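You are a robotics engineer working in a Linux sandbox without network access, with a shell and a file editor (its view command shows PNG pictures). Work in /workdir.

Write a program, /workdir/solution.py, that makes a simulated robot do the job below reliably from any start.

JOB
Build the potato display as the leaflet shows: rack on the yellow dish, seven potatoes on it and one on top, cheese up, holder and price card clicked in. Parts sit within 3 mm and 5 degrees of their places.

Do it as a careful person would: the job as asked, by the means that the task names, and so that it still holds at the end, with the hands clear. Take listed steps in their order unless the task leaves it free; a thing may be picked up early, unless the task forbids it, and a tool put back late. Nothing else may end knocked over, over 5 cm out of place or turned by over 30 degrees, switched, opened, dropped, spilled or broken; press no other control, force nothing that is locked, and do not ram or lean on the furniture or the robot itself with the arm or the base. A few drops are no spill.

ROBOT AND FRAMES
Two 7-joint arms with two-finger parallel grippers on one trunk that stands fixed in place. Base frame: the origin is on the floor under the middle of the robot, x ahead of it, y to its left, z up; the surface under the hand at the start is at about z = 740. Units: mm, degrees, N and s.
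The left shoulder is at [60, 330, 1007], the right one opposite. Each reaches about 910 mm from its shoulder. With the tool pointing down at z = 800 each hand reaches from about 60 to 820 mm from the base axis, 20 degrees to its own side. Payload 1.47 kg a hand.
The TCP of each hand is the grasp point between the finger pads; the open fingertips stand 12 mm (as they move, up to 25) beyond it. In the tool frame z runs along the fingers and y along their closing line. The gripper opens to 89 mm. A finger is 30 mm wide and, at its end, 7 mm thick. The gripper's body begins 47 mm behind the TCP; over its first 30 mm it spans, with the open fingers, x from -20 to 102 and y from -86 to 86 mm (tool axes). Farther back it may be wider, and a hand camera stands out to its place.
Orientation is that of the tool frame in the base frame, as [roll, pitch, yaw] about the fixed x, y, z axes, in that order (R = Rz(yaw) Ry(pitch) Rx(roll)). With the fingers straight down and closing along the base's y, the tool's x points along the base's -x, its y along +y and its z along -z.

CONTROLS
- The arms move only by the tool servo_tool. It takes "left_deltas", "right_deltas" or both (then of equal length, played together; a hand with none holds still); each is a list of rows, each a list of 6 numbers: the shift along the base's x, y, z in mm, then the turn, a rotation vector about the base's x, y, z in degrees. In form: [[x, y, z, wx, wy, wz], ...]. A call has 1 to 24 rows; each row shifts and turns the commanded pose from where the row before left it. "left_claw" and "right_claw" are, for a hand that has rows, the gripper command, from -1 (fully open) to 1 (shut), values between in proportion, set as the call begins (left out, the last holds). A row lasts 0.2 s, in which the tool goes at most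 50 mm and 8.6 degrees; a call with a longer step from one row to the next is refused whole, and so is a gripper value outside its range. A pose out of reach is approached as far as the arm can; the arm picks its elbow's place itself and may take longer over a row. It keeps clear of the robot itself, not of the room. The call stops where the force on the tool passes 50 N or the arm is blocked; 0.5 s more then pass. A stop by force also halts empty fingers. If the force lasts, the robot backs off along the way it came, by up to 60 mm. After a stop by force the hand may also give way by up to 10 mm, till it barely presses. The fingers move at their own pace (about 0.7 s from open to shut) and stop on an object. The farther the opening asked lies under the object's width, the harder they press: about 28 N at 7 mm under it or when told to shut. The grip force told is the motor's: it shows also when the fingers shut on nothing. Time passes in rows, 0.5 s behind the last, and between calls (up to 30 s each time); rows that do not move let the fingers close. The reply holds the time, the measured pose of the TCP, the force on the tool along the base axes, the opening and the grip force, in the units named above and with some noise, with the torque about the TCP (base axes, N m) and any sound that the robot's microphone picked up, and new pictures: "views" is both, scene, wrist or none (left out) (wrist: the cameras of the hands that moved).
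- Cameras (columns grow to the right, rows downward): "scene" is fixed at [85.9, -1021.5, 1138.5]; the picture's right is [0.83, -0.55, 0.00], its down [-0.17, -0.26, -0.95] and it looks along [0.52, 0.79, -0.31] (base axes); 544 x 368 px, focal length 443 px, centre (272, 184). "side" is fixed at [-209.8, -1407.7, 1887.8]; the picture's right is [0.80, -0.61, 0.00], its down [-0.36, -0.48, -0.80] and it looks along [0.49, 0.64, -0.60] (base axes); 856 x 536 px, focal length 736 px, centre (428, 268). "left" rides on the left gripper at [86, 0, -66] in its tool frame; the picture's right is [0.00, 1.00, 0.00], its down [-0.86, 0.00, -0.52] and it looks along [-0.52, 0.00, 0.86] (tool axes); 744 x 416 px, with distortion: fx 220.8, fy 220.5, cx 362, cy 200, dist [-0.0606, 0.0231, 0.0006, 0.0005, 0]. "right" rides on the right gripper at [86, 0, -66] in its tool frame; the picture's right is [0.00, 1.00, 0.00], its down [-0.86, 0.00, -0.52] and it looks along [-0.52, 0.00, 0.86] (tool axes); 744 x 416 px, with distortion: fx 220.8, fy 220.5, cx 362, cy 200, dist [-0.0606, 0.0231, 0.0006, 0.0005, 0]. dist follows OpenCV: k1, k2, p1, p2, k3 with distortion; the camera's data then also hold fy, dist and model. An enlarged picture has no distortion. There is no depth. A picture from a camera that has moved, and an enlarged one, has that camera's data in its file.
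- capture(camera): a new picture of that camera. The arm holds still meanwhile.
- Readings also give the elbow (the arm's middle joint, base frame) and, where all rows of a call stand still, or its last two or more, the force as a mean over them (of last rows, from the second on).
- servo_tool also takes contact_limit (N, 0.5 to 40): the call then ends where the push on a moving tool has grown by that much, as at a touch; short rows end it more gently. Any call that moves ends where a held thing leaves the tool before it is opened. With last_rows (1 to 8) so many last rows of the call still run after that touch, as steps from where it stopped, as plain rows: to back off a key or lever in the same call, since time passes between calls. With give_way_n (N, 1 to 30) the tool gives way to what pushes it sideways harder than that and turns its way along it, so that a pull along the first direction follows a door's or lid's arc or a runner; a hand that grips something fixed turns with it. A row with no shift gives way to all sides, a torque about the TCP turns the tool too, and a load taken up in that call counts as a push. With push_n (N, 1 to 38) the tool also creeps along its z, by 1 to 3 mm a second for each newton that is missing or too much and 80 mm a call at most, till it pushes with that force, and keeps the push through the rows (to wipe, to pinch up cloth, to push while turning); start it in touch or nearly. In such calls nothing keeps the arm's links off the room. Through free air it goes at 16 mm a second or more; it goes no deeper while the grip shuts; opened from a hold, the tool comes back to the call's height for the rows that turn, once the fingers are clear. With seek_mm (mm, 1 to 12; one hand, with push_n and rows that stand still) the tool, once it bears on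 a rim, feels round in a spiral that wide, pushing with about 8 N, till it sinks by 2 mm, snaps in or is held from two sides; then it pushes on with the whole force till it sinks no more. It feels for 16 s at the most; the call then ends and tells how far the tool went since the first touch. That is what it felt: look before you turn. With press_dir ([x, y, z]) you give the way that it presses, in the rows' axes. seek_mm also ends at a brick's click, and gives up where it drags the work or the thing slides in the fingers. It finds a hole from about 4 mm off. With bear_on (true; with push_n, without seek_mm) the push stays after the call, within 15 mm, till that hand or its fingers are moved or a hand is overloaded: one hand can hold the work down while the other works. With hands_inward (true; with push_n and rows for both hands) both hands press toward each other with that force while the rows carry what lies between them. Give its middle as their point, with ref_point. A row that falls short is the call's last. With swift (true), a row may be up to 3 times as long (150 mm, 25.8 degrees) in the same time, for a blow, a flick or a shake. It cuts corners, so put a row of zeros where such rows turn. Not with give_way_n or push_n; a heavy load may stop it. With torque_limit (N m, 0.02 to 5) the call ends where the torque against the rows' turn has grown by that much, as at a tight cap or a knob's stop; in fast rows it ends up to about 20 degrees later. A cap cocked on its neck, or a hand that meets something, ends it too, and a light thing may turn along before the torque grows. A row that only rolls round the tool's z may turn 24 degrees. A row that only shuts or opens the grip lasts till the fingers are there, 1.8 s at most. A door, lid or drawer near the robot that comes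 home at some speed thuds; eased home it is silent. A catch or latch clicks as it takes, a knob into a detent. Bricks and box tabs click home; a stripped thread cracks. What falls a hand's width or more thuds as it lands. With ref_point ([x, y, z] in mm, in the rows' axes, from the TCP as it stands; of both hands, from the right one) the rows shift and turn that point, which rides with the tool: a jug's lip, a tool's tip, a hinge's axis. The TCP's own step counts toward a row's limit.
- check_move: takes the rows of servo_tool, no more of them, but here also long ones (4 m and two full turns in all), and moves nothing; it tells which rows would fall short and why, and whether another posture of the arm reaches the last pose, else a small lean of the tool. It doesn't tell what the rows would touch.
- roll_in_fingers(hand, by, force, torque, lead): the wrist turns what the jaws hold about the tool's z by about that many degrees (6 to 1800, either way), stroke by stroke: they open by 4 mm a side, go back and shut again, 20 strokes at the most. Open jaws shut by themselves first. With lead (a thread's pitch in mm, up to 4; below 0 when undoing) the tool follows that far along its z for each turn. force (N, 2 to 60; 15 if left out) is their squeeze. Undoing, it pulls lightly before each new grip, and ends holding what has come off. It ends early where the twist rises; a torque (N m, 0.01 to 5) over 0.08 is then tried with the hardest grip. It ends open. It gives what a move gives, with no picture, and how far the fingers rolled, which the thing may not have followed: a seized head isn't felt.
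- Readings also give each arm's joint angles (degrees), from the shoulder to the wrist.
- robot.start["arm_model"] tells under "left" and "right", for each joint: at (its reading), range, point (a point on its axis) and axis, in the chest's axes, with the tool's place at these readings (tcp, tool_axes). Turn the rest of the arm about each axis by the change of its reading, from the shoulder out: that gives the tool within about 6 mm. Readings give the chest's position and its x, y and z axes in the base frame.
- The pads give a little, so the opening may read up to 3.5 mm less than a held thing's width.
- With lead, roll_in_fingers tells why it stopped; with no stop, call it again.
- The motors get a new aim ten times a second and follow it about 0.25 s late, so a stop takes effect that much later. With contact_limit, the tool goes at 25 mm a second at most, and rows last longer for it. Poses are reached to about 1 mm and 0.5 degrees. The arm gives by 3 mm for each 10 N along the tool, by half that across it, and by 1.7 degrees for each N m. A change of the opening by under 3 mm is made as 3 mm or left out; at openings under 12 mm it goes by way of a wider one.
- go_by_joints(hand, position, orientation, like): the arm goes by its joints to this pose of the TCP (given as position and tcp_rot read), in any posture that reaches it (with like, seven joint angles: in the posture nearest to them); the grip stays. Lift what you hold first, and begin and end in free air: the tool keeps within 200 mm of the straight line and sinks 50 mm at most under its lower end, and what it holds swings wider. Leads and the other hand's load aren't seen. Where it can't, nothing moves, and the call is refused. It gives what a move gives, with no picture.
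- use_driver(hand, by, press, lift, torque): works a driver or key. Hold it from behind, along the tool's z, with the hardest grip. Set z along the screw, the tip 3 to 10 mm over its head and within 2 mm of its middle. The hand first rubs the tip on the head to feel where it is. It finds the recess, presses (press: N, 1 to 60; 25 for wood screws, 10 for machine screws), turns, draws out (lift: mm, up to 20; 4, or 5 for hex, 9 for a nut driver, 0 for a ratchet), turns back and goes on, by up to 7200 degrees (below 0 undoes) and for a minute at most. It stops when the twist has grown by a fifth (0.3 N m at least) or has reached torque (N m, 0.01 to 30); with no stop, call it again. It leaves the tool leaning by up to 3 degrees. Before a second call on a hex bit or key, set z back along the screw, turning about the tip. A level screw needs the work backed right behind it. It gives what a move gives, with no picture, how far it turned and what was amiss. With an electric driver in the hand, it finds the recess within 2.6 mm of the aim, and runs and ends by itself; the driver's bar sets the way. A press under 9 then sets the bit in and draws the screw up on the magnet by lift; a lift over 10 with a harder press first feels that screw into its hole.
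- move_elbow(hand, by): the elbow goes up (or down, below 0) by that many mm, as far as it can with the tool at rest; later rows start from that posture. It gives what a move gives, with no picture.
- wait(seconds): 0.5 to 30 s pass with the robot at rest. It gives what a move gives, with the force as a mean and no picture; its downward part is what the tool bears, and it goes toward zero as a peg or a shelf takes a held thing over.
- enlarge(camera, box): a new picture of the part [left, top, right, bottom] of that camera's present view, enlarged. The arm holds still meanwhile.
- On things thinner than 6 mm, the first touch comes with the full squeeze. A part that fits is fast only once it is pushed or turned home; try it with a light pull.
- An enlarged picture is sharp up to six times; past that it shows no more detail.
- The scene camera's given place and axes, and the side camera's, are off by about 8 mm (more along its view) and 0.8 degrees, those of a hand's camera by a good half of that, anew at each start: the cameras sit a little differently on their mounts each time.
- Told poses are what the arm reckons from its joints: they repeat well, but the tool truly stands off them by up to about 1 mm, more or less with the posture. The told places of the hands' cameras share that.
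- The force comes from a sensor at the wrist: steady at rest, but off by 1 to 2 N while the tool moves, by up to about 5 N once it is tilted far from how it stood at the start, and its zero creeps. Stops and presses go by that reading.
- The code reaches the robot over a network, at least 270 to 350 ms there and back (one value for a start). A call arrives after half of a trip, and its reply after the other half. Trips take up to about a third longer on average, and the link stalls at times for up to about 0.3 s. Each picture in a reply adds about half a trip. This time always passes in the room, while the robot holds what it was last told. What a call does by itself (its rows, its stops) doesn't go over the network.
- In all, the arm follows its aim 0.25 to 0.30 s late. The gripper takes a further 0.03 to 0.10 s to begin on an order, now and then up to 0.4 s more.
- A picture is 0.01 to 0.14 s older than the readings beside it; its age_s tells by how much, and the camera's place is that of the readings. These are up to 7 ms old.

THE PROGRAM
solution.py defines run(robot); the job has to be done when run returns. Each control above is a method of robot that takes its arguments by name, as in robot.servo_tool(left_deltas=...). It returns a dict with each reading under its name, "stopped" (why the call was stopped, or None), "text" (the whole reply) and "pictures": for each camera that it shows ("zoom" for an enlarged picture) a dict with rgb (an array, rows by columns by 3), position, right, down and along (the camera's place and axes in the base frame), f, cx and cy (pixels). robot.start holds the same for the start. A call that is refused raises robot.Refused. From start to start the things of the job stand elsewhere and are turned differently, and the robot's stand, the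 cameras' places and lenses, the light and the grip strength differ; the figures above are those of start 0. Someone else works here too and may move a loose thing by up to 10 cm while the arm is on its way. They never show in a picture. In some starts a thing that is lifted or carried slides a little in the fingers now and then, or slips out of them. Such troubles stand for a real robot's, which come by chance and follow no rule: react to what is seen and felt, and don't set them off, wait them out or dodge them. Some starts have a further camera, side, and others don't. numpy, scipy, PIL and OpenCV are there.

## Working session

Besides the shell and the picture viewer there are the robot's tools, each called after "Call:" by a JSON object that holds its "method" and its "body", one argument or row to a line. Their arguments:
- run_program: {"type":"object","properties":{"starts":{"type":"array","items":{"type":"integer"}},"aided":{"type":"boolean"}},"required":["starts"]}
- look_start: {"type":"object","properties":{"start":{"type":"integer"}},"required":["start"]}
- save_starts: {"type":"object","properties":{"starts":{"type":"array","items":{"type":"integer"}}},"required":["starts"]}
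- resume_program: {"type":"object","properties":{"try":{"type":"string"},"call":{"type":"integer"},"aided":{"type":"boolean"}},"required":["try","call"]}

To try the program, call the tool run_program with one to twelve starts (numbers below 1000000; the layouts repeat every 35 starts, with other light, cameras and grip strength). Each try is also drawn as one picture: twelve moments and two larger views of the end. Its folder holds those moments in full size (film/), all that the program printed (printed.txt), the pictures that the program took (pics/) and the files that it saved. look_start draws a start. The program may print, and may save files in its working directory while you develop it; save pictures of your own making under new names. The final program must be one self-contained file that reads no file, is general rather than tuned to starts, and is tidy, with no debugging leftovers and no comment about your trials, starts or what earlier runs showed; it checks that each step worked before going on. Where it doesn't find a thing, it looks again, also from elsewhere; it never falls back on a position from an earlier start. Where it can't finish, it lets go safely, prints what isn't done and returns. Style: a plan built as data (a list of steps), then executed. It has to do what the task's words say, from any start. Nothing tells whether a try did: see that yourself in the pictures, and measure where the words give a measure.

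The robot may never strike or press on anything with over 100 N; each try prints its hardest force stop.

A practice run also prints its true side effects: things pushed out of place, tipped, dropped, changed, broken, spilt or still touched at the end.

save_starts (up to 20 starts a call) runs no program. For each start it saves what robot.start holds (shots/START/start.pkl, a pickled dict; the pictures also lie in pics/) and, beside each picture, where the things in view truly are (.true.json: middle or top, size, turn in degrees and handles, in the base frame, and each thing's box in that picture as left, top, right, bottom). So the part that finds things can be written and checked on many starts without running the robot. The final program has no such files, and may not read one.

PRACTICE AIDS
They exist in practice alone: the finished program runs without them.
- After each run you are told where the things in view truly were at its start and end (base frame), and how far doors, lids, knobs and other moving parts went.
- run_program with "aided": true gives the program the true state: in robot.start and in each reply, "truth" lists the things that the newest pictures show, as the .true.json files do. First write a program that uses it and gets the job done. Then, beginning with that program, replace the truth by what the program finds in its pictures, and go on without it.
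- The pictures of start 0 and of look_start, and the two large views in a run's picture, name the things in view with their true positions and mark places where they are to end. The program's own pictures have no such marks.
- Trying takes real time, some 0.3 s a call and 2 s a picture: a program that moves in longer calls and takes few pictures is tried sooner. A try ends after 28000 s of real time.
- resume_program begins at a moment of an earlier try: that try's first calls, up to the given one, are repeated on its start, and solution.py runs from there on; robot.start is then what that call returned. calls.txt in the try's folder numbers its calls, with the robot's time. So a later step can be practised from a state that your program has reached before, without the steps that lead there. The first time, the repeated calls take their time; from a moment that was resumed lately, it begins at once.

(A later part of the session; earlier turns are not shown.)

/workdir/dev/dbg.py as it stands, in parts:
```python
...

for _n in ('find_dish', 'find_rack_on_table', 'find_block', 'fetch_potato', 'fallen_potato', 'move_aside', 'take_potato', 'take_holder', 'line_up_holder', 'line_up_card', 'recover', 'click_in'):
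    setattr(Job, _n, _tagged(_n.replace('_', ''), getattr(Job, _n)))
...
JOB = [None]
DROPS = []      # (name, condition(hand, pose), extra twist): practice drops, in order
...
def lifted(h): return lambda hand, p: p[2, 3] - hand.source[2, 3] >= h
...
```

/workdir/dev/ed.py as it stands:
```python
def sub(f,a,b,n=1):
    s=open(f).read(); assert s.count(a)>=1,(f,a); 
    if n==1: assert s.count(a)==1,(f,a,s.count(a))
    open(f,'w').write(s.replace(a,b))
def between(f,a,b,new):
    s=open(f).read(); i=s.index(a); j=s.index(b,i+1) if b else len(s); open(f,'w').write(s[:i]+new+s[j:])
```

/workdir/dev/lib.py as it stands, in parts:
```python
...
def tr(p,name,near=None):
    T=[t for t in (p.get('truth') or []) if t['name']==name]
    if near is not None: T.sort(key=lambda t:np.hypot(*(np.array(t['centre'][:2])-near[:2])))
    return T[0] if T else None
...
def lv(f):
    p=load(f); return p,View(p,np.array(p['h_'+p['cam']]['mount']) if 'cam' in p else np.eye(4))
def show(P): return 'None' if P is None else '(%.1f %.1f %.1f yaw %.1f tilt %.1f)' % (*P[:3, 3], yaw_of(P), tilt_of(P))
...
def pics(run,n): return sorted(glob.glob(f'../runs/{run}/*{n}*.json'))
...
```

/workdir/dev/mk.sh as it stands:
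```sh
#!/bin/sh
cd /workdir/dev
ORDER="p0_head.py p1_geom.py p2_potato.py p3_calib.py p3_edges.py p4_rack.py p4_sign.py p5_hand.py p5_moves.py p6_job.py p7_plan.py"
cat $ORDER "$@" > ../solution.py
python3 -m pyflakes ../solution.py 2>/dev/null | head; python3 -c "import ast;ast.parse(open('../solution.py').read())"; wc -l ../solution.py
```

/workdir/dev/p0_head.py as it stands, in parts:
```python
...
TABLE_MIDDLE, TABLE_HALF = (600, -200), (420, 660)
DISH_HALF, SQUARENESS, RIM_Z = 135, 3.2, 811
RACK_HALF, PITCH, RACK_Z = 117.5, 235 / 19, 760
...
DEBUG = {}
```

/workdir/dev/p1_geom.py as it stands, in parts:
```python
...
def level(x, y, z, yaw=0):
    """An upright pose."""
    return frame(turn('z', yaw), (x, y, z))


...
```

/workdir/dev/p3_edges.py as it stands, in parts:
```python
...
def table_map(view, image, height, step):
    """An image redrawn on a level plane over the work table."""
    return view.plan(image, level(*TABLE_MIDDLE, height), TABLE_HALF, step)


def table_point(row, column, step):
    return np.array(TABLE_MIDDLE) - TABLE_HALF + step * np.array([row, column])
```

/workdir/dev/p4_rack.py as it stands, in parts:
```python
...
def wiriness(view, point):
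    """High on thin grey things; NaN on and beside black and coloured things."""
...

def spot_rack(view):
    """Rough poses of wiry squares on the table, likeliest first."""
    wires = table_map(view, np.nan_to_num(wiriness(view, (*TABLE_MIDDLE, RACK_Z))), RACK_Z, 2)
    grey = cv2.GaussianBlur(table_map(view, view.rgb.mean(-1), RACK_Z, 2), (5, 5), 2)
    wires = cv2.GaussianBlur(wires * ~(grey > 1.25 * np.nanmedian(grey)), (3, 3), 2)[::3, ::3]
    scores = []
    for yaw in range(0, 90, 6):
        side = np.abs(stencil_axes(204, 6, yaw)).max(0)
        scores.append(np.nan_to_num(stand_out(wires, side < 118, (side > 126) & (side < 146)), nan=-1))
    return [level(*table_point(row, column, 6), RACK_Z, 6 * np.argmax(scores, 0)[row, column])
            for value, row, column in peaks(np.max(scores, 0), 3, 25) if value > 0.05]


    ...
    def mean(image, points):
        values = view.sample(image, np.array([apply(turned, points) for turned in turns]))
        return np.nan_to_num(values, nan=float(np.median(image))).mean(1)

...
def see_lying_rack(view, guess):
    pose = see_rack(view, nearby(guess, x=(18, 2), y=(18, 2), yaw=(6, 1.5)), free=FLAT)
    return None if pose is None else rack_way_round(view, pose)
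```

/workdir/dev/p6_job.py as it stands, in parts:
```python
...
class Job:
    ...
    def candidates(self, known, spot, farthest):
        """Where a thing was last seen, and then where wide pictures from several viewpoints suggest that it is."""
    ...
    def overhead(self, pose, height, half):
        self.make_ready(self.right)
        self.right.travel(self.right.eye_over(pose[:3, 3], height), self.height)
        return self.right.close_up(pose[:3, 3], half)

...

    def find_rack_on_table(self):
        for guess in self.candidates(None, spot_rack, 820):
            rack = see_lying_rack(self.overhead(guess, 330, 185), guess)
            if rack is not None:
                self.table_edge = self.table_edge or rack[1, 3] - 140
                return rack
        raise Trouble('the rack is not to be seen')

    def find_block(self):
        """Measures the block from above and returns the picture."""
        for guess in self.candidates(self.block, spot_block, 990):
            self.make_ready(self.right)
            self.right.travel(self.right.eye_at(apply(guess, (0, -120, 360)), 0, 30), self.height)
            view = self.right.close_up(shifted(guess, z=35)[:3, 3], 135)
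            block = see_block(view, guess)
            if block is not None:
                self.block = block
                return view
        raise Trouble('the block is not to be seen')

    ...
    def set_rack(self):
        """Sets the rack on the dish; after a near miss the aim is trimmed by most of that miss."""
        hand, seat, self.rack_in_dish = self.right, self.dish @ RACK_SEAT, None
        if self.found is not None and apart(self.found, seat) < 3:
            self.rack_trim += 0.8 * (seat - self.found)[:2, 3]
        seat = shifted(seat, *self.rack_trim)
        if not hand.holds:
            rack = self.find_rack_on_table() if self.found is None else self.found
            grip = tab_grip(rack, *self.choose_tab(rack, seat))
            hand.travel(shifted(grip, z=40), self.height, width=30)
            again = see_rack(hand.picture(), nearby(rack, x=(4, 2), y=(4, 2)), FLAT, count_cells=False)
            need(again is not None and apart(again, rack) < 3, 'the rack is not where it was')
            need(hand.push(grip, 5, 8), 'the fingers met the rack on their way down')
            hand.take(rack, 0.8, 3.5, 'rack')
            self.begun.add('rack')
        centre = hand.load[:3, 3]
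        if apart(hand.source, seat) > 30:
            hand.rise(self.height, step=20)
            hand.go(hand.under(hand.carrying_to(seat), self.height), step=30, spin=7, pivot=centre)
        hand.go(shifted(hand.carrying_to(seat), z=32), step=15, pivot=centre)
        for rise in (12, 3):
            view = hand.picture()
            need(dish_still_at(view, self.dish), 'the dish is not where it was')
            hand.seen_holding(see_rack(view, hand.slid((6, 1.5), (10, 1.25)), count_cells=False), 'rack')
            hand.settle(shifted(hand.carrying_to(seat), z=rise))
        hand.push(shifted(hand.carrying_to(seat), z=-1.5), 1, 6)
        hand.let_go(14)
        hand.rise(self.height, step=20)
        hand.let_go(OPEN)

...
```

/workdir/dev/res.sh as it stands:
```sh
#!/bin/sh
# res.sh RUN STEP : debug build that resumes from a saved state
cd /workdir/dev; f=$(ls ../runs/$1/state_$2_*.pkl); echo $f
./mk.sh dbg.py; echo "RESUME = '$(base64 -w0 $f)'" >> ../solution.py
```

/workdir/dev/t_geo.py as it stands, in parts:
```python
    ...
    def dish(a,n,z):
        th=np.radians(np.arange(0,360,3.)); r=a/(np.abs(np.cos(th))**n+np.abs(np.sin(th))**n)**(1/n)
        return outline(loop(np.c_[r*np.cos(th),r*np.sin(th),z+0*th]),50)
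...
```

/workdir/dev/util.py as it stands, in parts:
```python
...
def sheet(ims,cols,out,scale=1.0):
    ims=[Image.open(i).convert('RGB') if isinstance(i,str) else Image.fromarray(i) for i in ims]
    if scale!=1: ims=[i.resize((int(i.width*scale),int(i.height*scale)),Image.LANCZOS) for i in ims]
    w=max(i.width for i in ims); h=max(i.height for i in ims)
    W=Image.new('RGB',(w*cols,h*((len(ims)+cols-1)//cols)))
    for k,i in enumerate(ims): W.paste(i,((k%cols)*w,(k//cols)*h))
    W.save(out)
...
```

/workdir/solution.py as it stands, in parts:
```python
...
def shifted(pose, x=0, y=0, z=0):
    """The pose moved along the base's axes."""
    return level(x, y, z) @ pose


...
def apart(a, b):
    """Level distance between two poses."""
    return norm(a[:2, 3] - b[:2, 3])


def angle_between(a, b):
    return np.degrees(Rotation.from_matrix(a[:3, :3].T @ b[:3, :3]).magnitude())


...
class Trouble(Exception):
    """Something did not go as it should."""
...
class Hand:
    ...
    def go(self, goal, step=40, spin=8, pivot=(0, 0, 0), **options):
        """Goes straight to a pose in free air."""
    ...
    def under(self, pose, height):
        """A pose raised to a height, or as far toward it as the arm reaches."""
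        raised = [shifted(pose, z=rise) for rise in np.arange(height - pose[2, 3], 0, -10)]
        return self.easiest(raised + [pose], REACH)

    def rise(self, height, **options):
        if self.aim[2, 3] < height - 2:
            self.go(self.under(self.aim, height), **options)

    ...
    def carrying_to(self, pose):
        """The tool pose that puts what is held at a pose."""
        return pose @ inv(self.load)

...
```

```bash
cd /workdir/dev; cat > /tmp/e.py <<'E'
from ed import *
sub('p4_rack.py','''def spot_rack(view):
    """Rough poses of wiry squares on the table, likeliest first."""
    wires = table_map(view, np.nan_to_num(wiriness(view, (*TABLE_MIDDLE, RACK_Z))), RACK_Z, 2)
    grey = cv2.GaussianBlur(table_map(view, view.rgb.mean(-1), RACK_Z, 2), (5, 5), 2)
    wires = cv2.GaussianBlur(wires * ~(grey > 1.25 * np.nanmedian(grey)), (3, 3), 2)[::3, ::3]
''','''def spot_rack(view, height):
    """Rough poses of wiry squares at a height, likeliest first; at the table's height white things don't count."""
    wires = table_map(view, np.nan_to_num(wiriness(view, (*TABLE_MIDDLE, height))), height, 2)
    grey = cv2.GaussianBlur(table_map(view, view.rgb.mean(-1), height, 2), (5, 5), 2)
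    white = (grey > 1.25 * np.nanmedian(grey)) & (height < RIM_Z)
    wires = cv2.GaussianBlur(wires * ~white, (3, 3), 2)[::3, ::3]
''')
sub('p4_rack.py','level(*table_point(row, column, 6), RACK_Z, 6','level(*table_point(row, column, 6), height, 6')
E
PYTHONPATH=. python3 /tmp/e.py; python3 - <<'E'
from lib import *
for n in ('012_finddish_rz','013_findrackontable_rw','016_findrackontable_rw','019_findrackontable_rw','022_findrackontable_rw'):
    p,v=lv('../runs/019_start53/'+n)
    print(n,[show(g) for g in spot_rack(v,815)])
p,v=lv('../runs/019_start53/013_findrackontable_rw')
g=spot_rack(v,815)[0]
for n in ('012_finddish_rz','014_findrackontable_rz','015_findrackontable_rz'):
    p,v=lv('../runs/019_start53/'+n); print(show(see_lying_rack(v,g)),DEBUG)
sheet(['../runs/019_start53/013_findrackontable_rw.png','../runs/019_start53/012_finddish_rz.png'],2,'/tmp/a.png',0.8)
E
```

```text
012_finddish_rz ['(588.0 -374.0 815.0 yaw 36.0 tilt 0.0)', '(498.0 -254.0 815.0 yaw 36.0 tilt 0.0)', '(726.0 -308.0 815.0 yaw 24.0 tilt 0.0)']
013_findrackontable_rw ['(594.0 -374.0 815.0 yaw 36.0 tilt 0.0)', '(912.0 -302.0 815.0 yaw 48.0 tilt 0.0)', '(870.0 -14.0 815.0 yaw 18.0 tilt 0.0)']
016_findrackontable_rw ['(594.0 -374.0 815.0 yaw 36.0 tilt 0.0)', '(804.0 -74.0 815.0 yaw 0.0 tilt 0.0)', '(876.0 -308.0 815.0 yaw 36.0 tilt 0.0)']
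019_findrackontable_rw ['(594.0 -374.0 815.0 yaw 36.0 tilt 0.0)', '(504.0 -254.0 815.0 yaw 36.0 tilt 0.0)', '(186.0 -608.0 815.0 yaw 12.0 tilt 0.0)']
022_findrackontable_rw ['(594.0 -374.0 815.0 yaw 36.0 tilt 0.0)', '(864.0 -32.0 815.0 yaw 0.0 tilt 0.0)', '(552.0 -230.0 815.0 yaw 12.0 tilt 0.0)']
None {'share': np.float64(0.90633608815427), 'cues': array([[0.18, 0.16, 0.14, 0.92],
       [0.59, 0.02, 0.41, 0.03]], dtype=float32)}
(592.7 -378.6 815.0 yaw -55.6 tilt 0.0) {'share': np.float64(0.9111111111111111), 'cues': array([[0.2 , 0.22, 0.17, 0.17],
       [0.04, 0.25, 0.09, 1.09]], dtype=float32)}
None {'share': np.float64(0.9047619047619048), 'cues': array([[0.14, 0.14, 0.1 , 0.14],
       [0.08, 0.08, 0.08, 0.08]], dtype=float32)}
```

View /tmp/a.png

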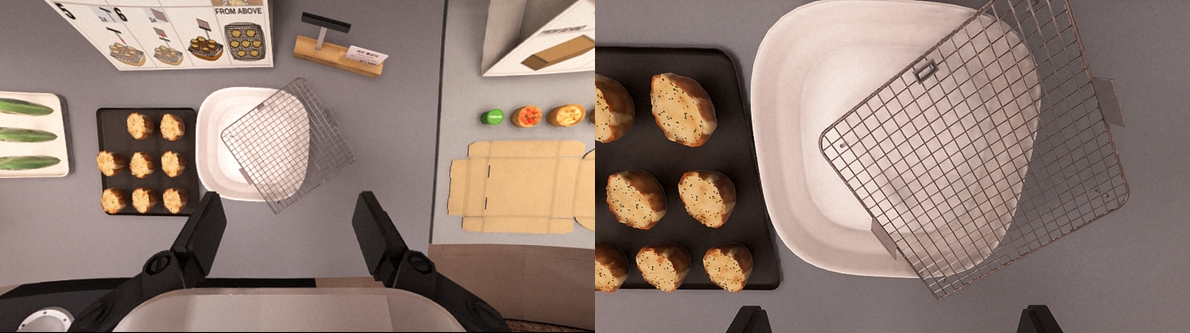

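```bash
cd /workdir/dev; cat > /tmp/e.py <<'E'
from ed import *
between('p6_job.py','    def find_rack_on_table(self):','    def find_block(self):','''    def find_loose_rack(self):
        """The rack on the table or, if it has been taken up before, askew on the dish."""
        for height in (RACK_Z, RIM_Z + 4) if 'rack' in self.begun else (RACK_Z,):
            for guess in self.candidates(None, lambda view: spot_rack(view, height), 820):
                rack = see_lying_rack(self.overhead(guess, 330, 185), guess)
                if rack is not None:
                    self.table_edge = self.table_edge or rack[1, 3] - 140
                    return rack
        raise Trouble('the rack is not to be seen')

''')
sub('p6_job.py','self.find_rack_on_table()','self.find_loose_rack()')
sub('dbg.py',"'find_rack_on_table'","'find_loose_rack'")
between('p6_job.py','''        if apart(hand.source, seat) > 30:''','''        hand.go(shifted(hand.carrying_to(seat), z=32)''','''        near = apart(hand.source, seat) < 30 and angle_between(hand.source, seat) < 10
        height = hand.carrying_to(seat)[2, 3] + 32 if near else self.height
        hand.rise(height, step=20)
        hand.go(hand.under(hand.carrying_to(seat), height), step=30, spin=7, pivot=centre)
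''')
E
PYTHONPATH=. python3 /tmp/e.py; ./res.sh 018_start53 20; cat >> ../solution.py <<'E'
EXTRA = dict(rack_trim=np.zeros(2)); KEEP = 1
DROPS += [('holder', lifted(26)), ('holder', lifted(34)), ('holder', lifted(55)), ('holder', lifted(80))]
E
```

```text
../runs/018_start53/state_20_call519.pkl
1808 ../solution.py
```

Call:
{"method": "resume_program", "body": {
  "try": "018_start53",
  "call": 519,
  "aided": true
}}

```text
start 53: the program ran to its end; ended at 860 s after 77 calls; force stops 0; side effects: none; picture: runs/020_start53/film.png
truly, at the start (base frame, mm): square yellow dish middle [597.0, -293.0, 776.0], turned 177.0 degrees; potato rack middle [592.0, -632.0, 765.0], turned 46.0 degrees; cheese potato middle [452.0, -73.0, 764.0], turned -178.0 degrees; cheese potato middle [453.0, 13.0, 764.0], turned 175.0 degrees; cheese potato middle [452.0, 96.0, 764.0], turned 0.0 degrees; cheese potato middle [550.0, -74.0, 764.0], turned 179.0 degrees; cheese potato middle [549.0, 8.0, 764.0], turned -5.0 degrees; cheese potato middle [552.0, 98.0, 764.0], turned -176.0 degrees; cheese potato middle [646.0, -79.0, 764.0], turned 3.0 degrees; cheese potato middle [649.0, 10.0, 764.0], turned 177.0 degrees; card holder middle [839.0, -455.0, 811.0], turned -104.0 degrees; cheese potato price card middle [813.0, -567.0, 781.0], turned -104.0 degrees; dark baking tray middle [550.0, 10.0, 746.0], turned -91.0 degrees; uncapped kale pouch middle [557.0, 300.0, 806.0], turned -87.0 degrees; uncapped kale pouch middle [627.0, 300.0, 806.0], turned -92.0 degrees; uncapped kale pouch middle [697.0, 300.0, 806.0], turned -89.0 degrees
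truly, at the end (base frame, mm): square yellow dish middle [597.0, -293.0, 776.0], turned 177.0 degrees; potato rack middle [597.0, -292.0, 820.0], turned -94.0 degrees; cheese potato middle [662.0, -344.0, 835.0], turned -93.0 degrees; cheese potato middle [595.0, -291.0, 874.0], turned -94.0 degrees; cheese potato middle [595.0, -291.0, 835.0], turned -93.0 degrees; cheese potato middle [668.0, -248.0, 835.0], turned -94.0 degrees; cheese potato middle [591.0, -368.0, 835.0], turned -94.0 degrees; cheese potato middle [522.0, -335.0, 835.0], turned -93.0 degrees; cheese potato middle [601.0, -214.0, 835.0], turned -94.0 degrees; cheese potato middle [528.0, -240.0, 835.0], turned -93.0 degrees; card holder middle [878.0, -350.0, 759.0], turned 126.0 degrees; cheese potato price card middle [745.0, -538.0, 781.0], turned -121.0 degrees; slotted block middle [774.0, -489.0, 754.0], turned -121.0 degrees; uncapped carrot pouch middle [557.0, 420.0, 806.0], turned -93.0 degrees; uncapped kale pouch middle [557.0, 300.0, 806.0], turned -87.0 degrees; uncapped carrot pouch middle [627.0, 420.0, 806.0], turned -88.0 degrees
truly, parts that move: pizza box inner wall turns from 90 (shut) to 0 (open) degrees: 0 at the start, 0 to 0 on the way, 0 at the end
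holder clicked in: the right hand was stopped
holder clicked in: the holder is not seen in the block
holder clicked in: the holder is not seen in the block
holder clicked in: the holder is not seen in the block
holder clicked in: the holder is not seen in the block
holder clicked in: the holder is not seen in the block
Not done: holder clicked in
```

```bash
cd /workdir/dev; grep "DROP\|TROUBLE" ../runs/020_start53/log.txt | head -3; python3 - <<'E'
from lib import *
fs=pics('020_start53','findblock')
p,v=lv(fs[1]); print(tr(p,'card holder'))
sheet([fs[1][:-5]+'.png',pics('020_start53','holdersits')[1][:-5]+'.png'],2,'/tmp/a.png',0.9)
E
```

```text
  DROP holder (802.2 -437.5 774.1 yaw -120.6 tilt 0.3)
  TROUBLE #16 ['x', 'setholder'] the right hand was stopped
  TROUBLE #29 ['x', 'setholder', 'takeholder'] the holder is not seen in the block
{'name': 'card holder', 'centre': [878.0, -350.0, 759.0], 'size': [97.0, 9.0, 131.0], 'yaw': 126.0, 'tilt': 100, 'foot_top_z': [743.0, 775.0]}Traceback (most recent call last):
  File "<stdin>", line 4, in <module>
IndexError: list index out of range
```

View /tmp/a.png

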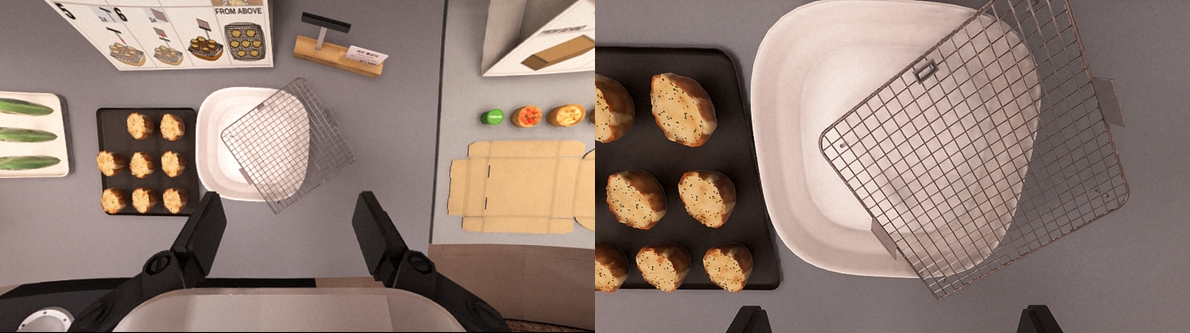

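```bash
cd /workdir/dev; python3 - <<'E'
from lib import *
fs=pics('020_start53','findblock')
sheet([fs[1][:-5]+'.png',sorted(glob.glob('../runs/020_start53/film/*'))[-1]],2,'/tmp/a.png',0.9)
E
```

```text
(no output)
```

View /tmp/a.png

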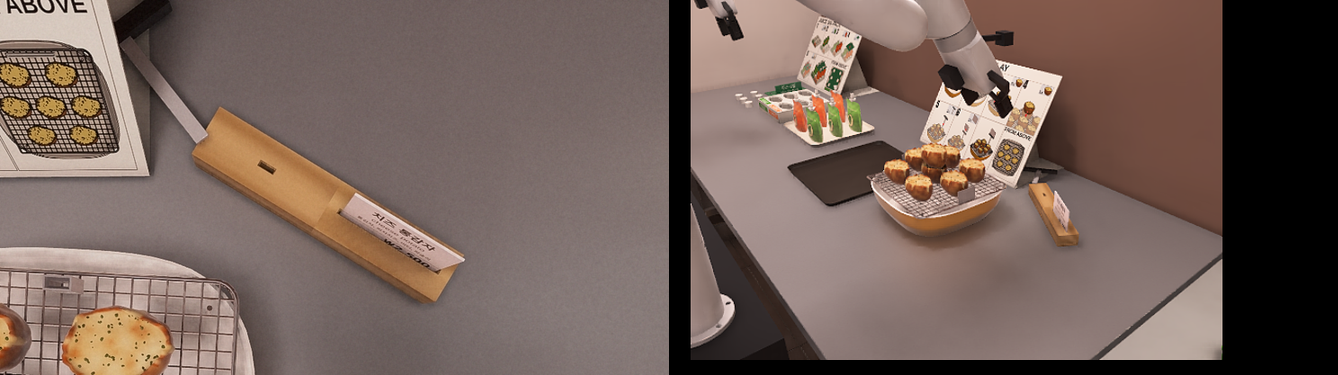

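```bash
cd /workdir/dev; cat >> dbg.py <<'E'
def once(n, f): return lambda hand, p: len(JOB[0].filled) >= n and f(hand, p)
E
./res.sh 018_start53 05; cat >> ../solution.py <<'E'
EXTRA = dict(rack_trim=np.zeros(2)); KEEP = 14
DROPS += [('potato', once(k, lifted(h)), [0, 0, 0, a, b, 0]) for k, (h, a, b) in enumerate([(40, 10, 5), (70, -15, 10), (90, 5, -20), (60, 25, 0), (100, -10, -10), (50, 0, 25), (80, 20, 20)])]
E
```

```text
../runs/018_start53/state_05_call122.pkl
1809 ../solution.py
```

Call:
{"method": "resume_program", "body": {
  "try": "018_start53",
  "call": 122,
  "aided": true
}}

```text
start 53: the program ran to its end; ended at 821 s after 441 calls; force stops 0; side effects: none; picture: runs/021_start53/film.png
truly, at the start (base frame, mm): square yellow dish middle [597.0, -293.0, 776.0], turned 177.0 degrees; potato rack middle [592.0, -632.0, 765.0], turned 46.0 degrees; cheese potato middle [452.0, -73.0, 764.0], turned -178.0 degrees; cheese potato middle [453.0, 13.0, 764.0], turned 175.0 degrees; cheese potato middle [452.0, 96.0, 764.0], turned 0.0 degrees; cheese potato middle [550.0, -74.0, 764.0], turned 179.0 degrees; cheese potato middle [549.0, 8.0, 764.0], turned -5.0 degrees; cheese potato middle [552.0, 98.0, 764.0], turned -176.0 degrees; cheese potato middle [646.0, -79.0, 764.0], turned 3.0 degrees; cheese potato middle [649.0, 10.0, 764.0], turned 177.0 degrees; card holder middle [839.0, -455.0, 811.0], turned -104.0 degrees; cheese potato price card middle [813.0, -567.0, 781.0], turned -104.0 degrees; dark baking tray middle [550.0, 10.0, 746.0], turned -91.0 degrees; uncapped kale pouch middle [557.0, 300.0, 806.0], turned -87.0 degrees; uncapped kale pouch middle [627.0, 300.0, 806.0], turned -92.0 degrees;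 uncapped kale pouch middle [697.0, 300.0, 806.0], turned -89.0 degrees
truly, at the end (base frame, mm): square yellow dish middle [597.0, -293.0, 776.0], turned 177.0 degrees; potato rack middle [597.0, -292.0, 820.0], turned -94.0 degrees; cheese potato middle [459.0, -38.0, 765.0], turned 158.0 degrees; cheese potato middle [453.0, 13.0, 764.0], turned 175.0 degrees; cheese potato middle [668.0, -248.0, 835.0], turned -94.0 degrees; cheese potato middle [661.0, -343.0, 835.0], turned -93.0 degrees; cheese potato middle [591.0, -369.0, 835.0], turned -93.0 degrees; cheese potato middle [557.0, 98.0, 764.0], turned -158.0 degrees; cheese potato middle [336.0, -39.0, 760.0], turned 0.0 degrees; cheese potato middle [656.0, 47.0, 765.0], turned 156.0 degrees; card holder middle [804.0, -439.0, 811.0], turned -121.0 degrees; cheese potato price card middle [745.0, -538.0, 781.0], turned -121.0 degrees; dark baking tray middle [550.0, 10.0, 746.0], turned -91.0 degrees; uncapped kale pouch middle [557.0, 300.0, 806.0], turned -87.0 degrees; uncapped kale pouch middle [627.0, 300.0, 806.0], turned -92.0 degrees; uncapped kale pouch middle [697.0, 300.0, 806.0], turned -89.0 degrees
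truly, parts that move: pizza box inner wall turns from 90 (shut) to 0 (open) degrees: 0 at the start, 0 to 0 on the way, 0 at the end
back right potato on the rack: the right hand was stopped
back left potato on the rack: the right hand was stopped
right potato on the rack: the right hand was stopped
middle potato on the rack: the right hand was stopped
middle potato on the rack: the right hand cannot get to where it should
middle potato on the rack: the right hand cannot get to where it should
middle potato on the rack: the right hand cannot get to where it should
middle potato on the rack: the right hand cannot get to where it should
middle potato on the rack: the right hand cannot get to where it should
Not done: middle potato on the rack; left potato on the rack; front right potato on the rack; front left potato on the rack; back right potato still in place; back left potato still in place; right potato still in place; middle potato still in place; left potato still in place; front right potato still in place; potato on top
```

```bash
cd /workdir; ls; ls dev; cat dev/mk.sh; wc -l dev/p*.py; cat dev/p0_head.py dev/p7_plan.py
```

```text
dev
pics
runs
shots
solution.py
start0
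align.py
base0.py
bundle.npz
bundle.py
dbg.py
e1.py
e2.py
e3.py
e4.py
e5.py
e6.py
e7.py
e8.py
ed.py
hist.py
kin.py
leaf.py
leafH0.npy
leaf_rect.png
lib.py
mk.sh
model.npy
motion0.py
p0_head.py
p1_geom.py
p2_potato.py
p3_calib.py
p3_edges.py
p4_rack.py
p4_sign.py
p5_hand.py
p5_moves.py
p6_job.py
p7_plan.py
reach.py
rep.py
res.sh
specks.txt
spk.py
t2.py
t3.py
t4.py
t5.py
t6.py
t7.py
t8.py
t9.py
t_geo.py
t_plan.py
t_pot.py
t_rack.py
t_rack2.py
t_sign.py
util.py
#!/bin/sh
cd /workdir/dev
ORDER="p0_head.py p1_geom.py p2_potato.py p3_calib.py p3_edges.py p4_rack.py p4_sign.py p5_hand.py p5_moves.py p6_job.py p7_plan.py"
cat $ORDER "$@" > ../solution.py
python3 -m pyflakes ../solution.py 2>/dev/null | head; python3 -c "import ast;ast.parse(open('../solution.py').read())"; wc -l ../solution.py
   56 dev/p0_head.py
  108 dev/p1_geom.py
  102 dev/p2_potato.py
   12 dev/p3_calib.py
  149 dev/p3_edges.py
  126 dev/p4_rack.py
   75 dev/p4_sign.py
  212 dev/p5_hand.py
   84 dev/p5_moves.py
  620 dev/p6_job.py
   48 dev/p7_plan.py
 1592 total
import collections
import contextlib
import itertools

import cv2
import numpy as np
from numpy.linalg import inv, norm
from scipy.ndimage import gaussian_filter1d
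from scipy.optimize import least_squares
from scipy.spatial import cKDTree
from scipy.spatial.transform import Rotation

SPECKS = np.array([
    (-29.10, -10.43, 1.13), (-26.98, 4.61, -0.56), (-26.58, 1.42, -0.73), (-25.06, 10.02, -0.39),
    (-23.79, -14.21, -0.33), (-22.75, 10.89, -1.10), (-19.91, 16.21, 0.17), (-19.79, -10.53, -1.53),
    (-17.23, 1.25, -0.74), (-15.44, -18.29, -0.93), (-14.97, 5.33, -0.46), (-12.78, 13.59, -1.05),
    (-11.20, -21.28, 0.15), (-11.20, 17.04, 0.01), (-10.70, 3.22, -0.03), (-6.97, 11.25, -0.71),
    (-6.20, 7.87, 0.52), (-5.82, -12.51, -0.35), (-5.22, 12.42, -0.90), (-4.94, -7.53, 0.06),
    (-4.85, 10.79, -0.65), (-2.39, 18.46, -0.55), (-0.99, 16.00, -1.09), (-0.22, 13.31, -0.98),
    (3.14, -12.67, 0.07), (5.49, 18.26, -0.58), (6.74, -20.35, 0.75), (8.40, -6.05, 0.48),
    (10.96, 1.68, 0.94), (11.10, -1.01, 0.80), (11.66, -9.02, 0.01), (13.59, 11.51, -0.50),
    (15.22, -5.07, 0.64), (15.99, 2.47, 0.85), (18.25, 7.62, 0.10), (18.57, -6.66, 0.48),
    (20.98, -9.88, 1.74), (23.60, -6.00, 1.64), (27.82, 0.50, 1.50),
])

POTATO_GRIP, POTATO_HALF, POTATO_Z = (-0.7, -1.6, -5), (33.5, 26.5), 785
FREE_SPOTS = [(-88, -75), (-88, 0), (0, -75), (-215, -60), (-215, 40), (0, 0)]
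PLACES = {'back right': (48, 70, 40.5), 'back left': (-48, 70, 40.5), 'right': (77, 0, 40.5), 'middle': (0, 0, 40.5),
          'left': (-77, 0, 40.5), 'front right': (48, -70, 40.5), 'front left': (-48, -70, 40.5), 'top': (0, 0, 80.5)}

TABLE_MIDDLE, TABLE_HALF = (600, -200), (420, 660)
DISH_HALF, SQUARENESS, RIM_Z = 135, 3.2, 811
RACK_HALF, PITCH, RACK_Z = 117.5, 235 / 19, 760
SOCKET = np.array([0, 108, 24])
BLOCK, BLOCK_Z = ((-115, -22, -28), (115, 22, 0)), 768
BAR = (-48.5, -4.5, 115), (48.5, 4.5, 131)
STEM = (-6, -1.5, 0), (6, 1.5, 115)
CARD = (-45, -1, 0), (45, 1, 70)

SHOULDERS = {'left': (60, 330, 1007), 'right': (60, -330, 1007)}
WRIST = (76, 247)
HAND_BALLS = [(0, 55, -55, 32), (0, -55, -55, 32), (0, 0, -70, 40), (86, 0, -66, 25), (-35, 0, -115, 32),
              (0, 0, -150, 42), (0, 0, -200, 42), (0, 0, -260, 45)]
RACK_BALLS = [(117, 0, 15, 22), (-117, 0, 15, 22), (0, 108, 15, 12)]
SIGN_BALLS = [(x, 108, z, 8) for x in (-45, 0, 45) for z in (120, 155, 185)]
REACH, EASY_REACH = 630, 555
OPEN = 88.7
HOOK_REACH = 112
ATTEMPTS = 6
VIEWPOINTS = [((600, -380, 1220), 26), ((680, -400, 1200), 15), ((580, -540, 1160), 10), ((620, -200, 1200), 20)]
LOOKOUTS = [(540, 150, 1130), (600, 60, 1100), (480, 260, 1130)]
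CALIBRATION_VIEWS = [(-80, 0, 150, 0), (0, 20, 190, 90), (0, 20, 280, 0), (0, 20, 190, -90), (80, 0, 150, 0)]

AXES = ('x', 'y', 'z', 'roll', 'pitch', 'yaw')
FLAT = ('x', 'y', 'yaw')
DEBUG = {}


# ---------------------------------------------------------------- the plan

Step = collections.namedtuple('Step', 'name check action details tidying', defaults=((), False))

LOWER_PLACES = [name for name in PLACES if name != 'top']
PLAN = [
    *(Step(f'{name} camera calibrated', Job.camera_known, Job.calibrate, (name,)) for name in ('left', 'right')),
    Step('dish within reach', Job.dish_in_reach, Job.draw_dish),
    Step('rack on the dish', Job.rack_sits, Job.set_rack),
    Step('block within reach', Job.block_in_reach, Job.draw_block),
    *(Step(f'{name} potato on the rack', Job.potato_sits, Job.set_potato, (name,)) for name in LOWER_PLACES),
    *(Step(f'{name} potato still in place', Job.potato_sits, Job.set_potato, (name,)) for name in LOWER_PLACES[:-1]),
    Step('potato on top', Job.potato_sits, Job.set_potato, ('top',)),
    Step('block still within reach', Job.block_in_reach, Job.draw_block),
    Step('holder clicked in', Job.holder_sits, Job.set_holder),
    Step('price card clicked in', Job.card_sits, Job.set_card),
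    Step('block back in its place', Job.block_back, Job.return_block, tidying=True),
    Step('dish back in its place', Job.dish_back, Job.return_dish, tidying=True),
    Step('hands clear', Job.hands_clear, Job.clear_hands, tidying=True),
]


def carry_out(job, step, troubles):
    """Acts and checks until a step has worked or its attempts are spent."""
    for attempt in range(ATTEMPTS + 1):
        job.attempt = max(0, attempt - 1)
        try:
            if step.check(job, *step.details):
                return True
            if attempt < ATTEMPTS:
                step.action(job, *step.details)
        except troubles as trouble:
            print(f'{step.name}: {trouble}')
            with contextlib.suppress(*troubles):
                job.recover()
    with contextlib.suppress(*troubles):
        job.recover(for_good=True)
    return False


def run(robot):
    job, troubles, undone = Job(robot), (Trouble, robot.Refused), []
    for step in PLAN:
        if (undone and not step.tidying) or not carry_out(job, step, troubles):
            undone.append(step.name)
    print('Not done: ' + '; '.join(undone) if undone else 'The potato display is built.')
```

```bash
cd /workdir; cat dev/p5_hand.py dev/p5_moves.py
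```

```text
# ---------------------------------------------------------------- the hands

class Trouble(Exception):
    """Something did not go as it should."""


def need(value, complaint):
    """Passes a result on, unless it is missing or false."""
    if value is None or value is False or value is np.False_:
        raise Trouble(complaint)
    return value


def tool(point, facing, tilt=0):
    """A tool pose: its camera's side faces that way, and its fingers lean that way from straight down."""
    return frame(turn('z', facing) @ turn('y', -tilt) @ np.diag([1.0, -1.0, -1.0]), point)


def facing_of(pose):
    return np.degrees(np.arctan2(pose[0, 1], -pose[1, 1]))


class Hand:
    """One arm with its gripper, its camera and what it holds."""

    def __init__(self, robot, name):
        self.robot, self.name, self.reply = robot, name, robot.start
        self.aim = self.pose
        model = robot.start['arm_model'][name]
        self.shoulder_sense = np.sign(model['axis'][0][2])
        self.wrist_sense = np.sign(np.dot(model['axis'][6], model['tool_axes'][2]))
        self.shoulder = np.array(SHOULDERS[name], float)
        self.lens = View(robot.start['pictures'][name])
        self.camera = inv(self.pose) @ self.lens.told
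        self.mount = np.eye(4)
        self.load = self.source = self.load_width = None

    def read(self, key):
        return self.reply[self.name + '_' + key]

    @property
    def pose(self):
        return frame(Rotation.from_euler('xyz', self.read('tcp_rot'), degrees=True).as_matrix(), self.read('position'))

    @property
    def holds(self):
        return self.load is not None and self.read('width') > 0.85 * self.load_width - 0.6

    @property
    def twist(self):
        """How far the upper arm is turned about its length."""
        return abs(self.read('joint angles')[2])

    def bearing(self, pose):
        x, y = pose[:2, 3] - self.shoulder[:2]
        return np.degrees(np.arctan2(y, x))

    def wrist_turn(self, pose):
        return abs(wrap(self.bearing(pose) - facing_of(pose)))

    def stretch(self, pose):
        """How far the wrist joint is from the shoulder at a tool pose."""
        offset = apply(inv(pose), self.shoulder) + (0, 0, WRIST[1])
        return np.hypot(offset[2], norm(offset[:2]) - WRIST[0])

    def clearance(self, pose, balls):
        """How far the hand and its wrist stay from some balls (rows of x, y, z and radius) at a tool pose."""
        toward = apply(inv(pose), self.shoulder)[:2]
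        body = np.array(HAND_BALLS + [(*(WRIST[0] * toward / norm(toward)), -WRIST[1], 65)])
        return (norm(apply(pose, body[:, :3])[:, None] - balls[:, :3], axis=-1) - body[:, 3:] - balls[:, 3]).min()

    def easiest(self, poses, ease=EASY_REACH):
        """The first pose that is reached with ease, else the one that stretches the arm least."""
        return min(poses, key=lambda pose: max(ease, self.stretch(pose)))

    def send(self, rows, width=None, **options):
        if width is not None:
            options[self.name + '_claw'] = float(np.clip(1 - 2 * width / OPEN, -1, 1))
        self.reply = self.robot.servo_tool(**{self.name + '_deltas': np.array(rows, float).tolist()}, **options)
        if self.reply['stopped']:
            self.aim = self.pose
        return not self.reply['stopped']

    def path(self, goal, step, spin, pivot):
        """Poses from the present aim to the goal: the pivot goes straight, the wrist the way that its range allows."""
        swing = wrap(facing_of(goal) - facing_of(self.aim))
        wrist = self.wrist_sense * self.read('joint angles')[6] + wrap(self.bearing(goal) - self.bearing(self.aim))
        if abs(wrist - swing) > 165 and abs(swing) > 20:
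            swing = min(swing, swing - np.sign(swing) * 360, key=lambda s: abs(wrist - s))
        axes = self.aim[:3, :3]
        lean = Rotation.from_matrix(turn('z', -swing) @ goal[:3, :3] @ axes.T).as_rotvec(degrees=True)
        start, end = apply(self.aim, pivot), apply(goal, pivot)
        count = int(np.ceil(max(1, norm(end - start) / step, (abs(swing) + norm(lean)) / spin)))
        return [frame(turn('z', swing * part) @ Rotation.from_rotvec(lean * part, degrees=True).as_matrix() @ axes,
                      start + (end - start) * part) @ frame(origin=-np.array(pivot, float))
                for part in np.linspace(0, 1, count + 1)[1:]]

    def follow(self, poses, **options):
        """Goes through poses, a row for each; False where the arm was stopped."""
        rows = [[*(b[:3, 3] - a[:3, 3]), *Rotation.from_matrix(b[:3, :3] @ a[:3, :3].T).as_rotvec(degrees=True)]
                for a, b in zip([self.aim] + poses, poses)]
        if not all(self.send(rows[k:k + 24], **options) for k in range(0, len(rows), 24)):
            return False
        self.aim = poses[-1]
        return True

    def push(self, goal, step, force, **options):
        """Goes slowly toward a pose; False where it met that much resistance first."""
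        return self.follow(self.path(goal, step, 2, (0, 0, 0)), contact_limit=force, **options)

    def go(self, goal, step=40, spin=8, pivot=(0, 0, 0), **options):
        """Goes straight to a pose in free air."""
        for _ in range(3):
            need(self.follow(self.path(goal, step, spin, pivot), **options), f'the {self.name} hand was stopped')
            for _ in range(2):
                if norm(self.pose[:3, 3] - goal[:3, 3]) < 5 and angle_between(self.pose, goal) < 3:
                    return
                self.pause()
            self.aim = self.pose
        raise Trouble(f'the {self.name} hand cannot get to where it should')

    def under(self, pose, height):
        """A pose raised to a height, or as far toward it as the arm reaches."""
        raised = [shifted(pose, z=rise) for rise in np.arange(height - pose[2, 3], 0, -10)]
        return self.easiest(raised + [pose], REACH)

    def rise(self, height, **options):
        if self.aim[2, 3] < height - 2:
            self.go(self.under(self.aim, height), **options)

    def travel(self, goal, height, **options):
        """Goes up to a height, across, and down to the goal."""
        self.rise(height, step=25)
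        self.go(self.under(goal, height), **options)
        if self.aim[2, 3] > goal[2, 3]:
            self.go(goal, step=25)

    def settle(self, goal):
        """Goes to a pose close by and takes out what the arm is off."""
        for _ in range(3):
            self.go(goal, step=10, spin=2)
            self.pause()
            if norm(self.pose[:3, 3] - goal[:3, 3]) < 0.4 and angle_between(self.pose, goal) < 0.25:
                break
            self.aim = self.pose

    def straighten(self):
        """Brings the elbow back over the line from shoulder to hand, the tool staying where it is."""
        bearing = self.bearing(self.aim)
        like = [self.shoulder_sense * bearing, -20, 0, 125, 0, 70, self.wrist_sense * wrap(bearing - facing_of(self.aim))]
        with contextlib.suppress(self.robot.Refused):
            self.reply = self.robot.go_by_joints(hand=self.name, position=list(self.read('position')),
                                                 orientation=list(self.read('tcp_rot')), like=[float(q) for q in like])
            self.aim = self.pose

    def pause(self):
        self.send([[0] * 6])

    def take(self, thing, least, most, name):
        """Shuts the fingers on a thing whose width lies between two bounds."""
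        self.send([[0] * 6] * 2, width=max(0, least - 8))
        need(least < self.read('width') < most, f'the fingers did not close on the {name}')
        self.load, self.source, self.load_width = inv(self.pose) @ thing, thing, self.read('width')
        self.load[1, 3] = (inv(self.aim) @ thing)[1, 3]

    def let_go(self, width):
        self.send([[0] * 6] * 2, width=width)
        self.load = None

    def carrying_to(self, pose):
        """The tool pose that puts what is held at a pose."""
        return pose @ inv(self.load)

    def slid(self, shift, pitch):
        """Poses that what is held may have slid to between the pads; each range is a span and a step."""
        return [pose @ self.load for pose in nearby(self.pose, x=shift, z=shift, pitch=pitch)]

    def seen_holding(self, pose, name):
        self.load = inv(self.pose) @ need(pose, f'the {name} is not seen in the fingers')

    def eye_at(self, point, facing, tilt):
        """The tool pose that puts the camera at a point."""
        pose = tool((0, 0, 0), facing, tilt)
        return shifted(pose, *(np.array(point) - (pose @ self.camera)[:3, 3]))

    def eye_on(self, point, distance, facing, tilt):
        """The tool pose from which the camera looks at a point."""
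        along = (tool((0, 0, 0), facing, tilt) @ self.camera)[:3, 2]
        return self.eye_at(np.array(point) - distance * along, facing, tilt)

    def eye_over(self, point, height):
        """A tool pose from which the camera sees a point from that far above, clear of the fingers."""
        return self.easiest([self.eye_at(point + (height * np.tan(np.radians(17 - tilt)), 0, height), 0, tilt)
                             for tilt in (0, 10, 20, 30)])

    def picture(self):
        self.pause()
        return View(self.robot.capture(camera=self.name)['pictures'][self.name], self.mount)

    def close_up(self, point, half):
        """An enlarged picture of what lies within that many millimetres of a point."""
        self.pause()
        camera = self.pose @ self.camera @ self.mount
        corners = np.array(point) + half * np.r_[np.eye(3)[:2], -np.eye(3)[:2]] @ camera[:3, :3].T
        pixels = self.lens.project(corners, camera)
        size = np.array(self.lens.rgb.shape[1::-1])
        low = np.clip(pixels.min(0), 0, size - 60)
        high = np.clip(pixels.max(0), low + 60, size)
        box = [int(value) for value in (*low, *high)]
        return View(self.robot.enlarge(camera=self.name, box=box)['pictures']['zoom'], self.mount)


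# ---------------------------------------------------------------- grips and ways of sliding things

RACK_SEAT, HOLDER_SEAT, CARD_SEAT = level(0, 0, 4), level(0, 107.5, 0), level(0, 0, 119)
HOLDER_STAND, CARD_STAND = level(-57.5, 0, -22), level(57.5, 0, -22)
BLOCK_ENDS = [(x, y, 0) for x in (-115, 115) for y in (-22, 22)]
BLOCK_AND_HAND = outline(loop([(-115, 22, 0), (115, 22, 0), (115, -22, 0), (86, -80, 0), (-86, -80, 0), (-115, -22, 0)]), 25)
Grip = collections.namedtuple('Grip', 'hand spin tilt width')
PARKING = {'left': tool((400, 400, 1080), 0, 10), 'right': tool((440, -420, 1080), 0, 10)}


def tab_grip(rack, tab, side):
    return rack @ tool((tab * RACK_HALF, 0, 30), side * 90)


def stance(potato):
    """A level pose at a potato's grip point; x runs along the potato or, if it has fallen, the way its cheese looks."""
    heading = yaw_of(potato) if tilt_of(potato) < 40 else np.degrees(np.arctan2(potato[1, 2], potato[0, 2]))
    return level(*apply(potato, POTATO_GRIP), heading)


def potato_grips(potato, left, right):
    """Ways to take a potato, the best first: hand, turn from the potato's stance, tilt and opening."""
    if tilt_of(potato) < 40:
        ways = [(hand, spins, tilt, width) for spins, width in (((0, 180), 65), ((90, 270), 82), ((45, 135, 225, 315), 80))
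                for hand, tilt in ((right, 0), (left, 0), (left, 20), (right, 20), (left, 35))]
    else:
        ways = [(hand, (spin,), tilt, width) for spin, tilt, width in ((0, -10, 86), (0, 10, 86), (180, 0, 86), (180, 25, 86))
                for hand in (right, left)]
    for hand, spins, tilt, width in ways:
        for spin in sorted(spins, key=lambda spin: hand.wrist_turn(stance(potato) @ tool((0, 0, 0), spin))):
            yield Grip(hand, spin, tilt, width)


def clear_of(potatoes, points):
    """Whether all points lie a little outside the outlines of those potatoes that reach up to them."""
    return all(norm(apply(inv(stance(potato)), points)[:, :2] / POTATO_HALF, axis=1).min() > 1.12
               for potato in potatoes if potato[2, 3] > points[:, 2].min() - 20)


def stem_grip(holder, tilt):
    return upright(holder) @ tool((0, -8, 86), 90, tilt)


def card_grip(card, tilt):
    return upright(card) @ tool((0, 0, 73), 180, tilt)


def card_seat(rack):
    return rack @ HOLDER_SEAT @ CARD_SEAT


def arc(start, end, stride):
    """Level poses after the start up to the end, every step like the one before, as a pushed thing goes."""
    gap = inv(start) @ end
    count = int(np.ceil(max(1, norm(gap[:2, 3]) / stride, abs(yaw_of(gap)) / 4)))
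    spin = yaw_of(gap) / count
    shift = np.linalg.solve(sum(turn('z', spin * k) for k in range(count)), (*gap[:2, 3], 0))
    return [start @ np.linalg.matrix_power(level(*shift, spin), k + 1) for k in range(count)]


def plan_draw(block, in_reach, room_at):
    """Where to draw the block to, on a short arc along which there is much room."""
    plans = []
    for slip, spin in itertools.product(np.linspace(-0.3, 0.3, 7), np.linspace(-3.5, 3.5, 15)):
        pose, room = block, 45
        for count in range(45):
            if in_reach(pose):
                plans.append((10 * count + 200 * abs(slip) + abs(spin) * count - 8 * room, pose))
                break
            pose = pose @ level(10 * slip, -10, 0, spin)
            room = min(room, room_at(pose))
            if room < 0:
                break
    return min(plans, key=lambda plan: plan[0])[1] if plans else None


def plan_shove(hand, thing, home, fingertips, tilts):
    """Tool poses that push a thing away from the robot to its home, leaning no more than the arm's reach asks."""
    poses = [thing @ level(0, -14, 0), thing] + arc(thing, home, 6)
    first, last = (min(tilts, key=lambda tilt: max(REACH - 15, hand.stretch(pose @ tool(fingertips, 90, tilt))))
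                   for pose in (poses[0], home))
    return [pose @ tool(fingertips, 90, tilt) for pose, tilt in zip(poses, np.linspace(first, max(first, last), len(poses)))]
```

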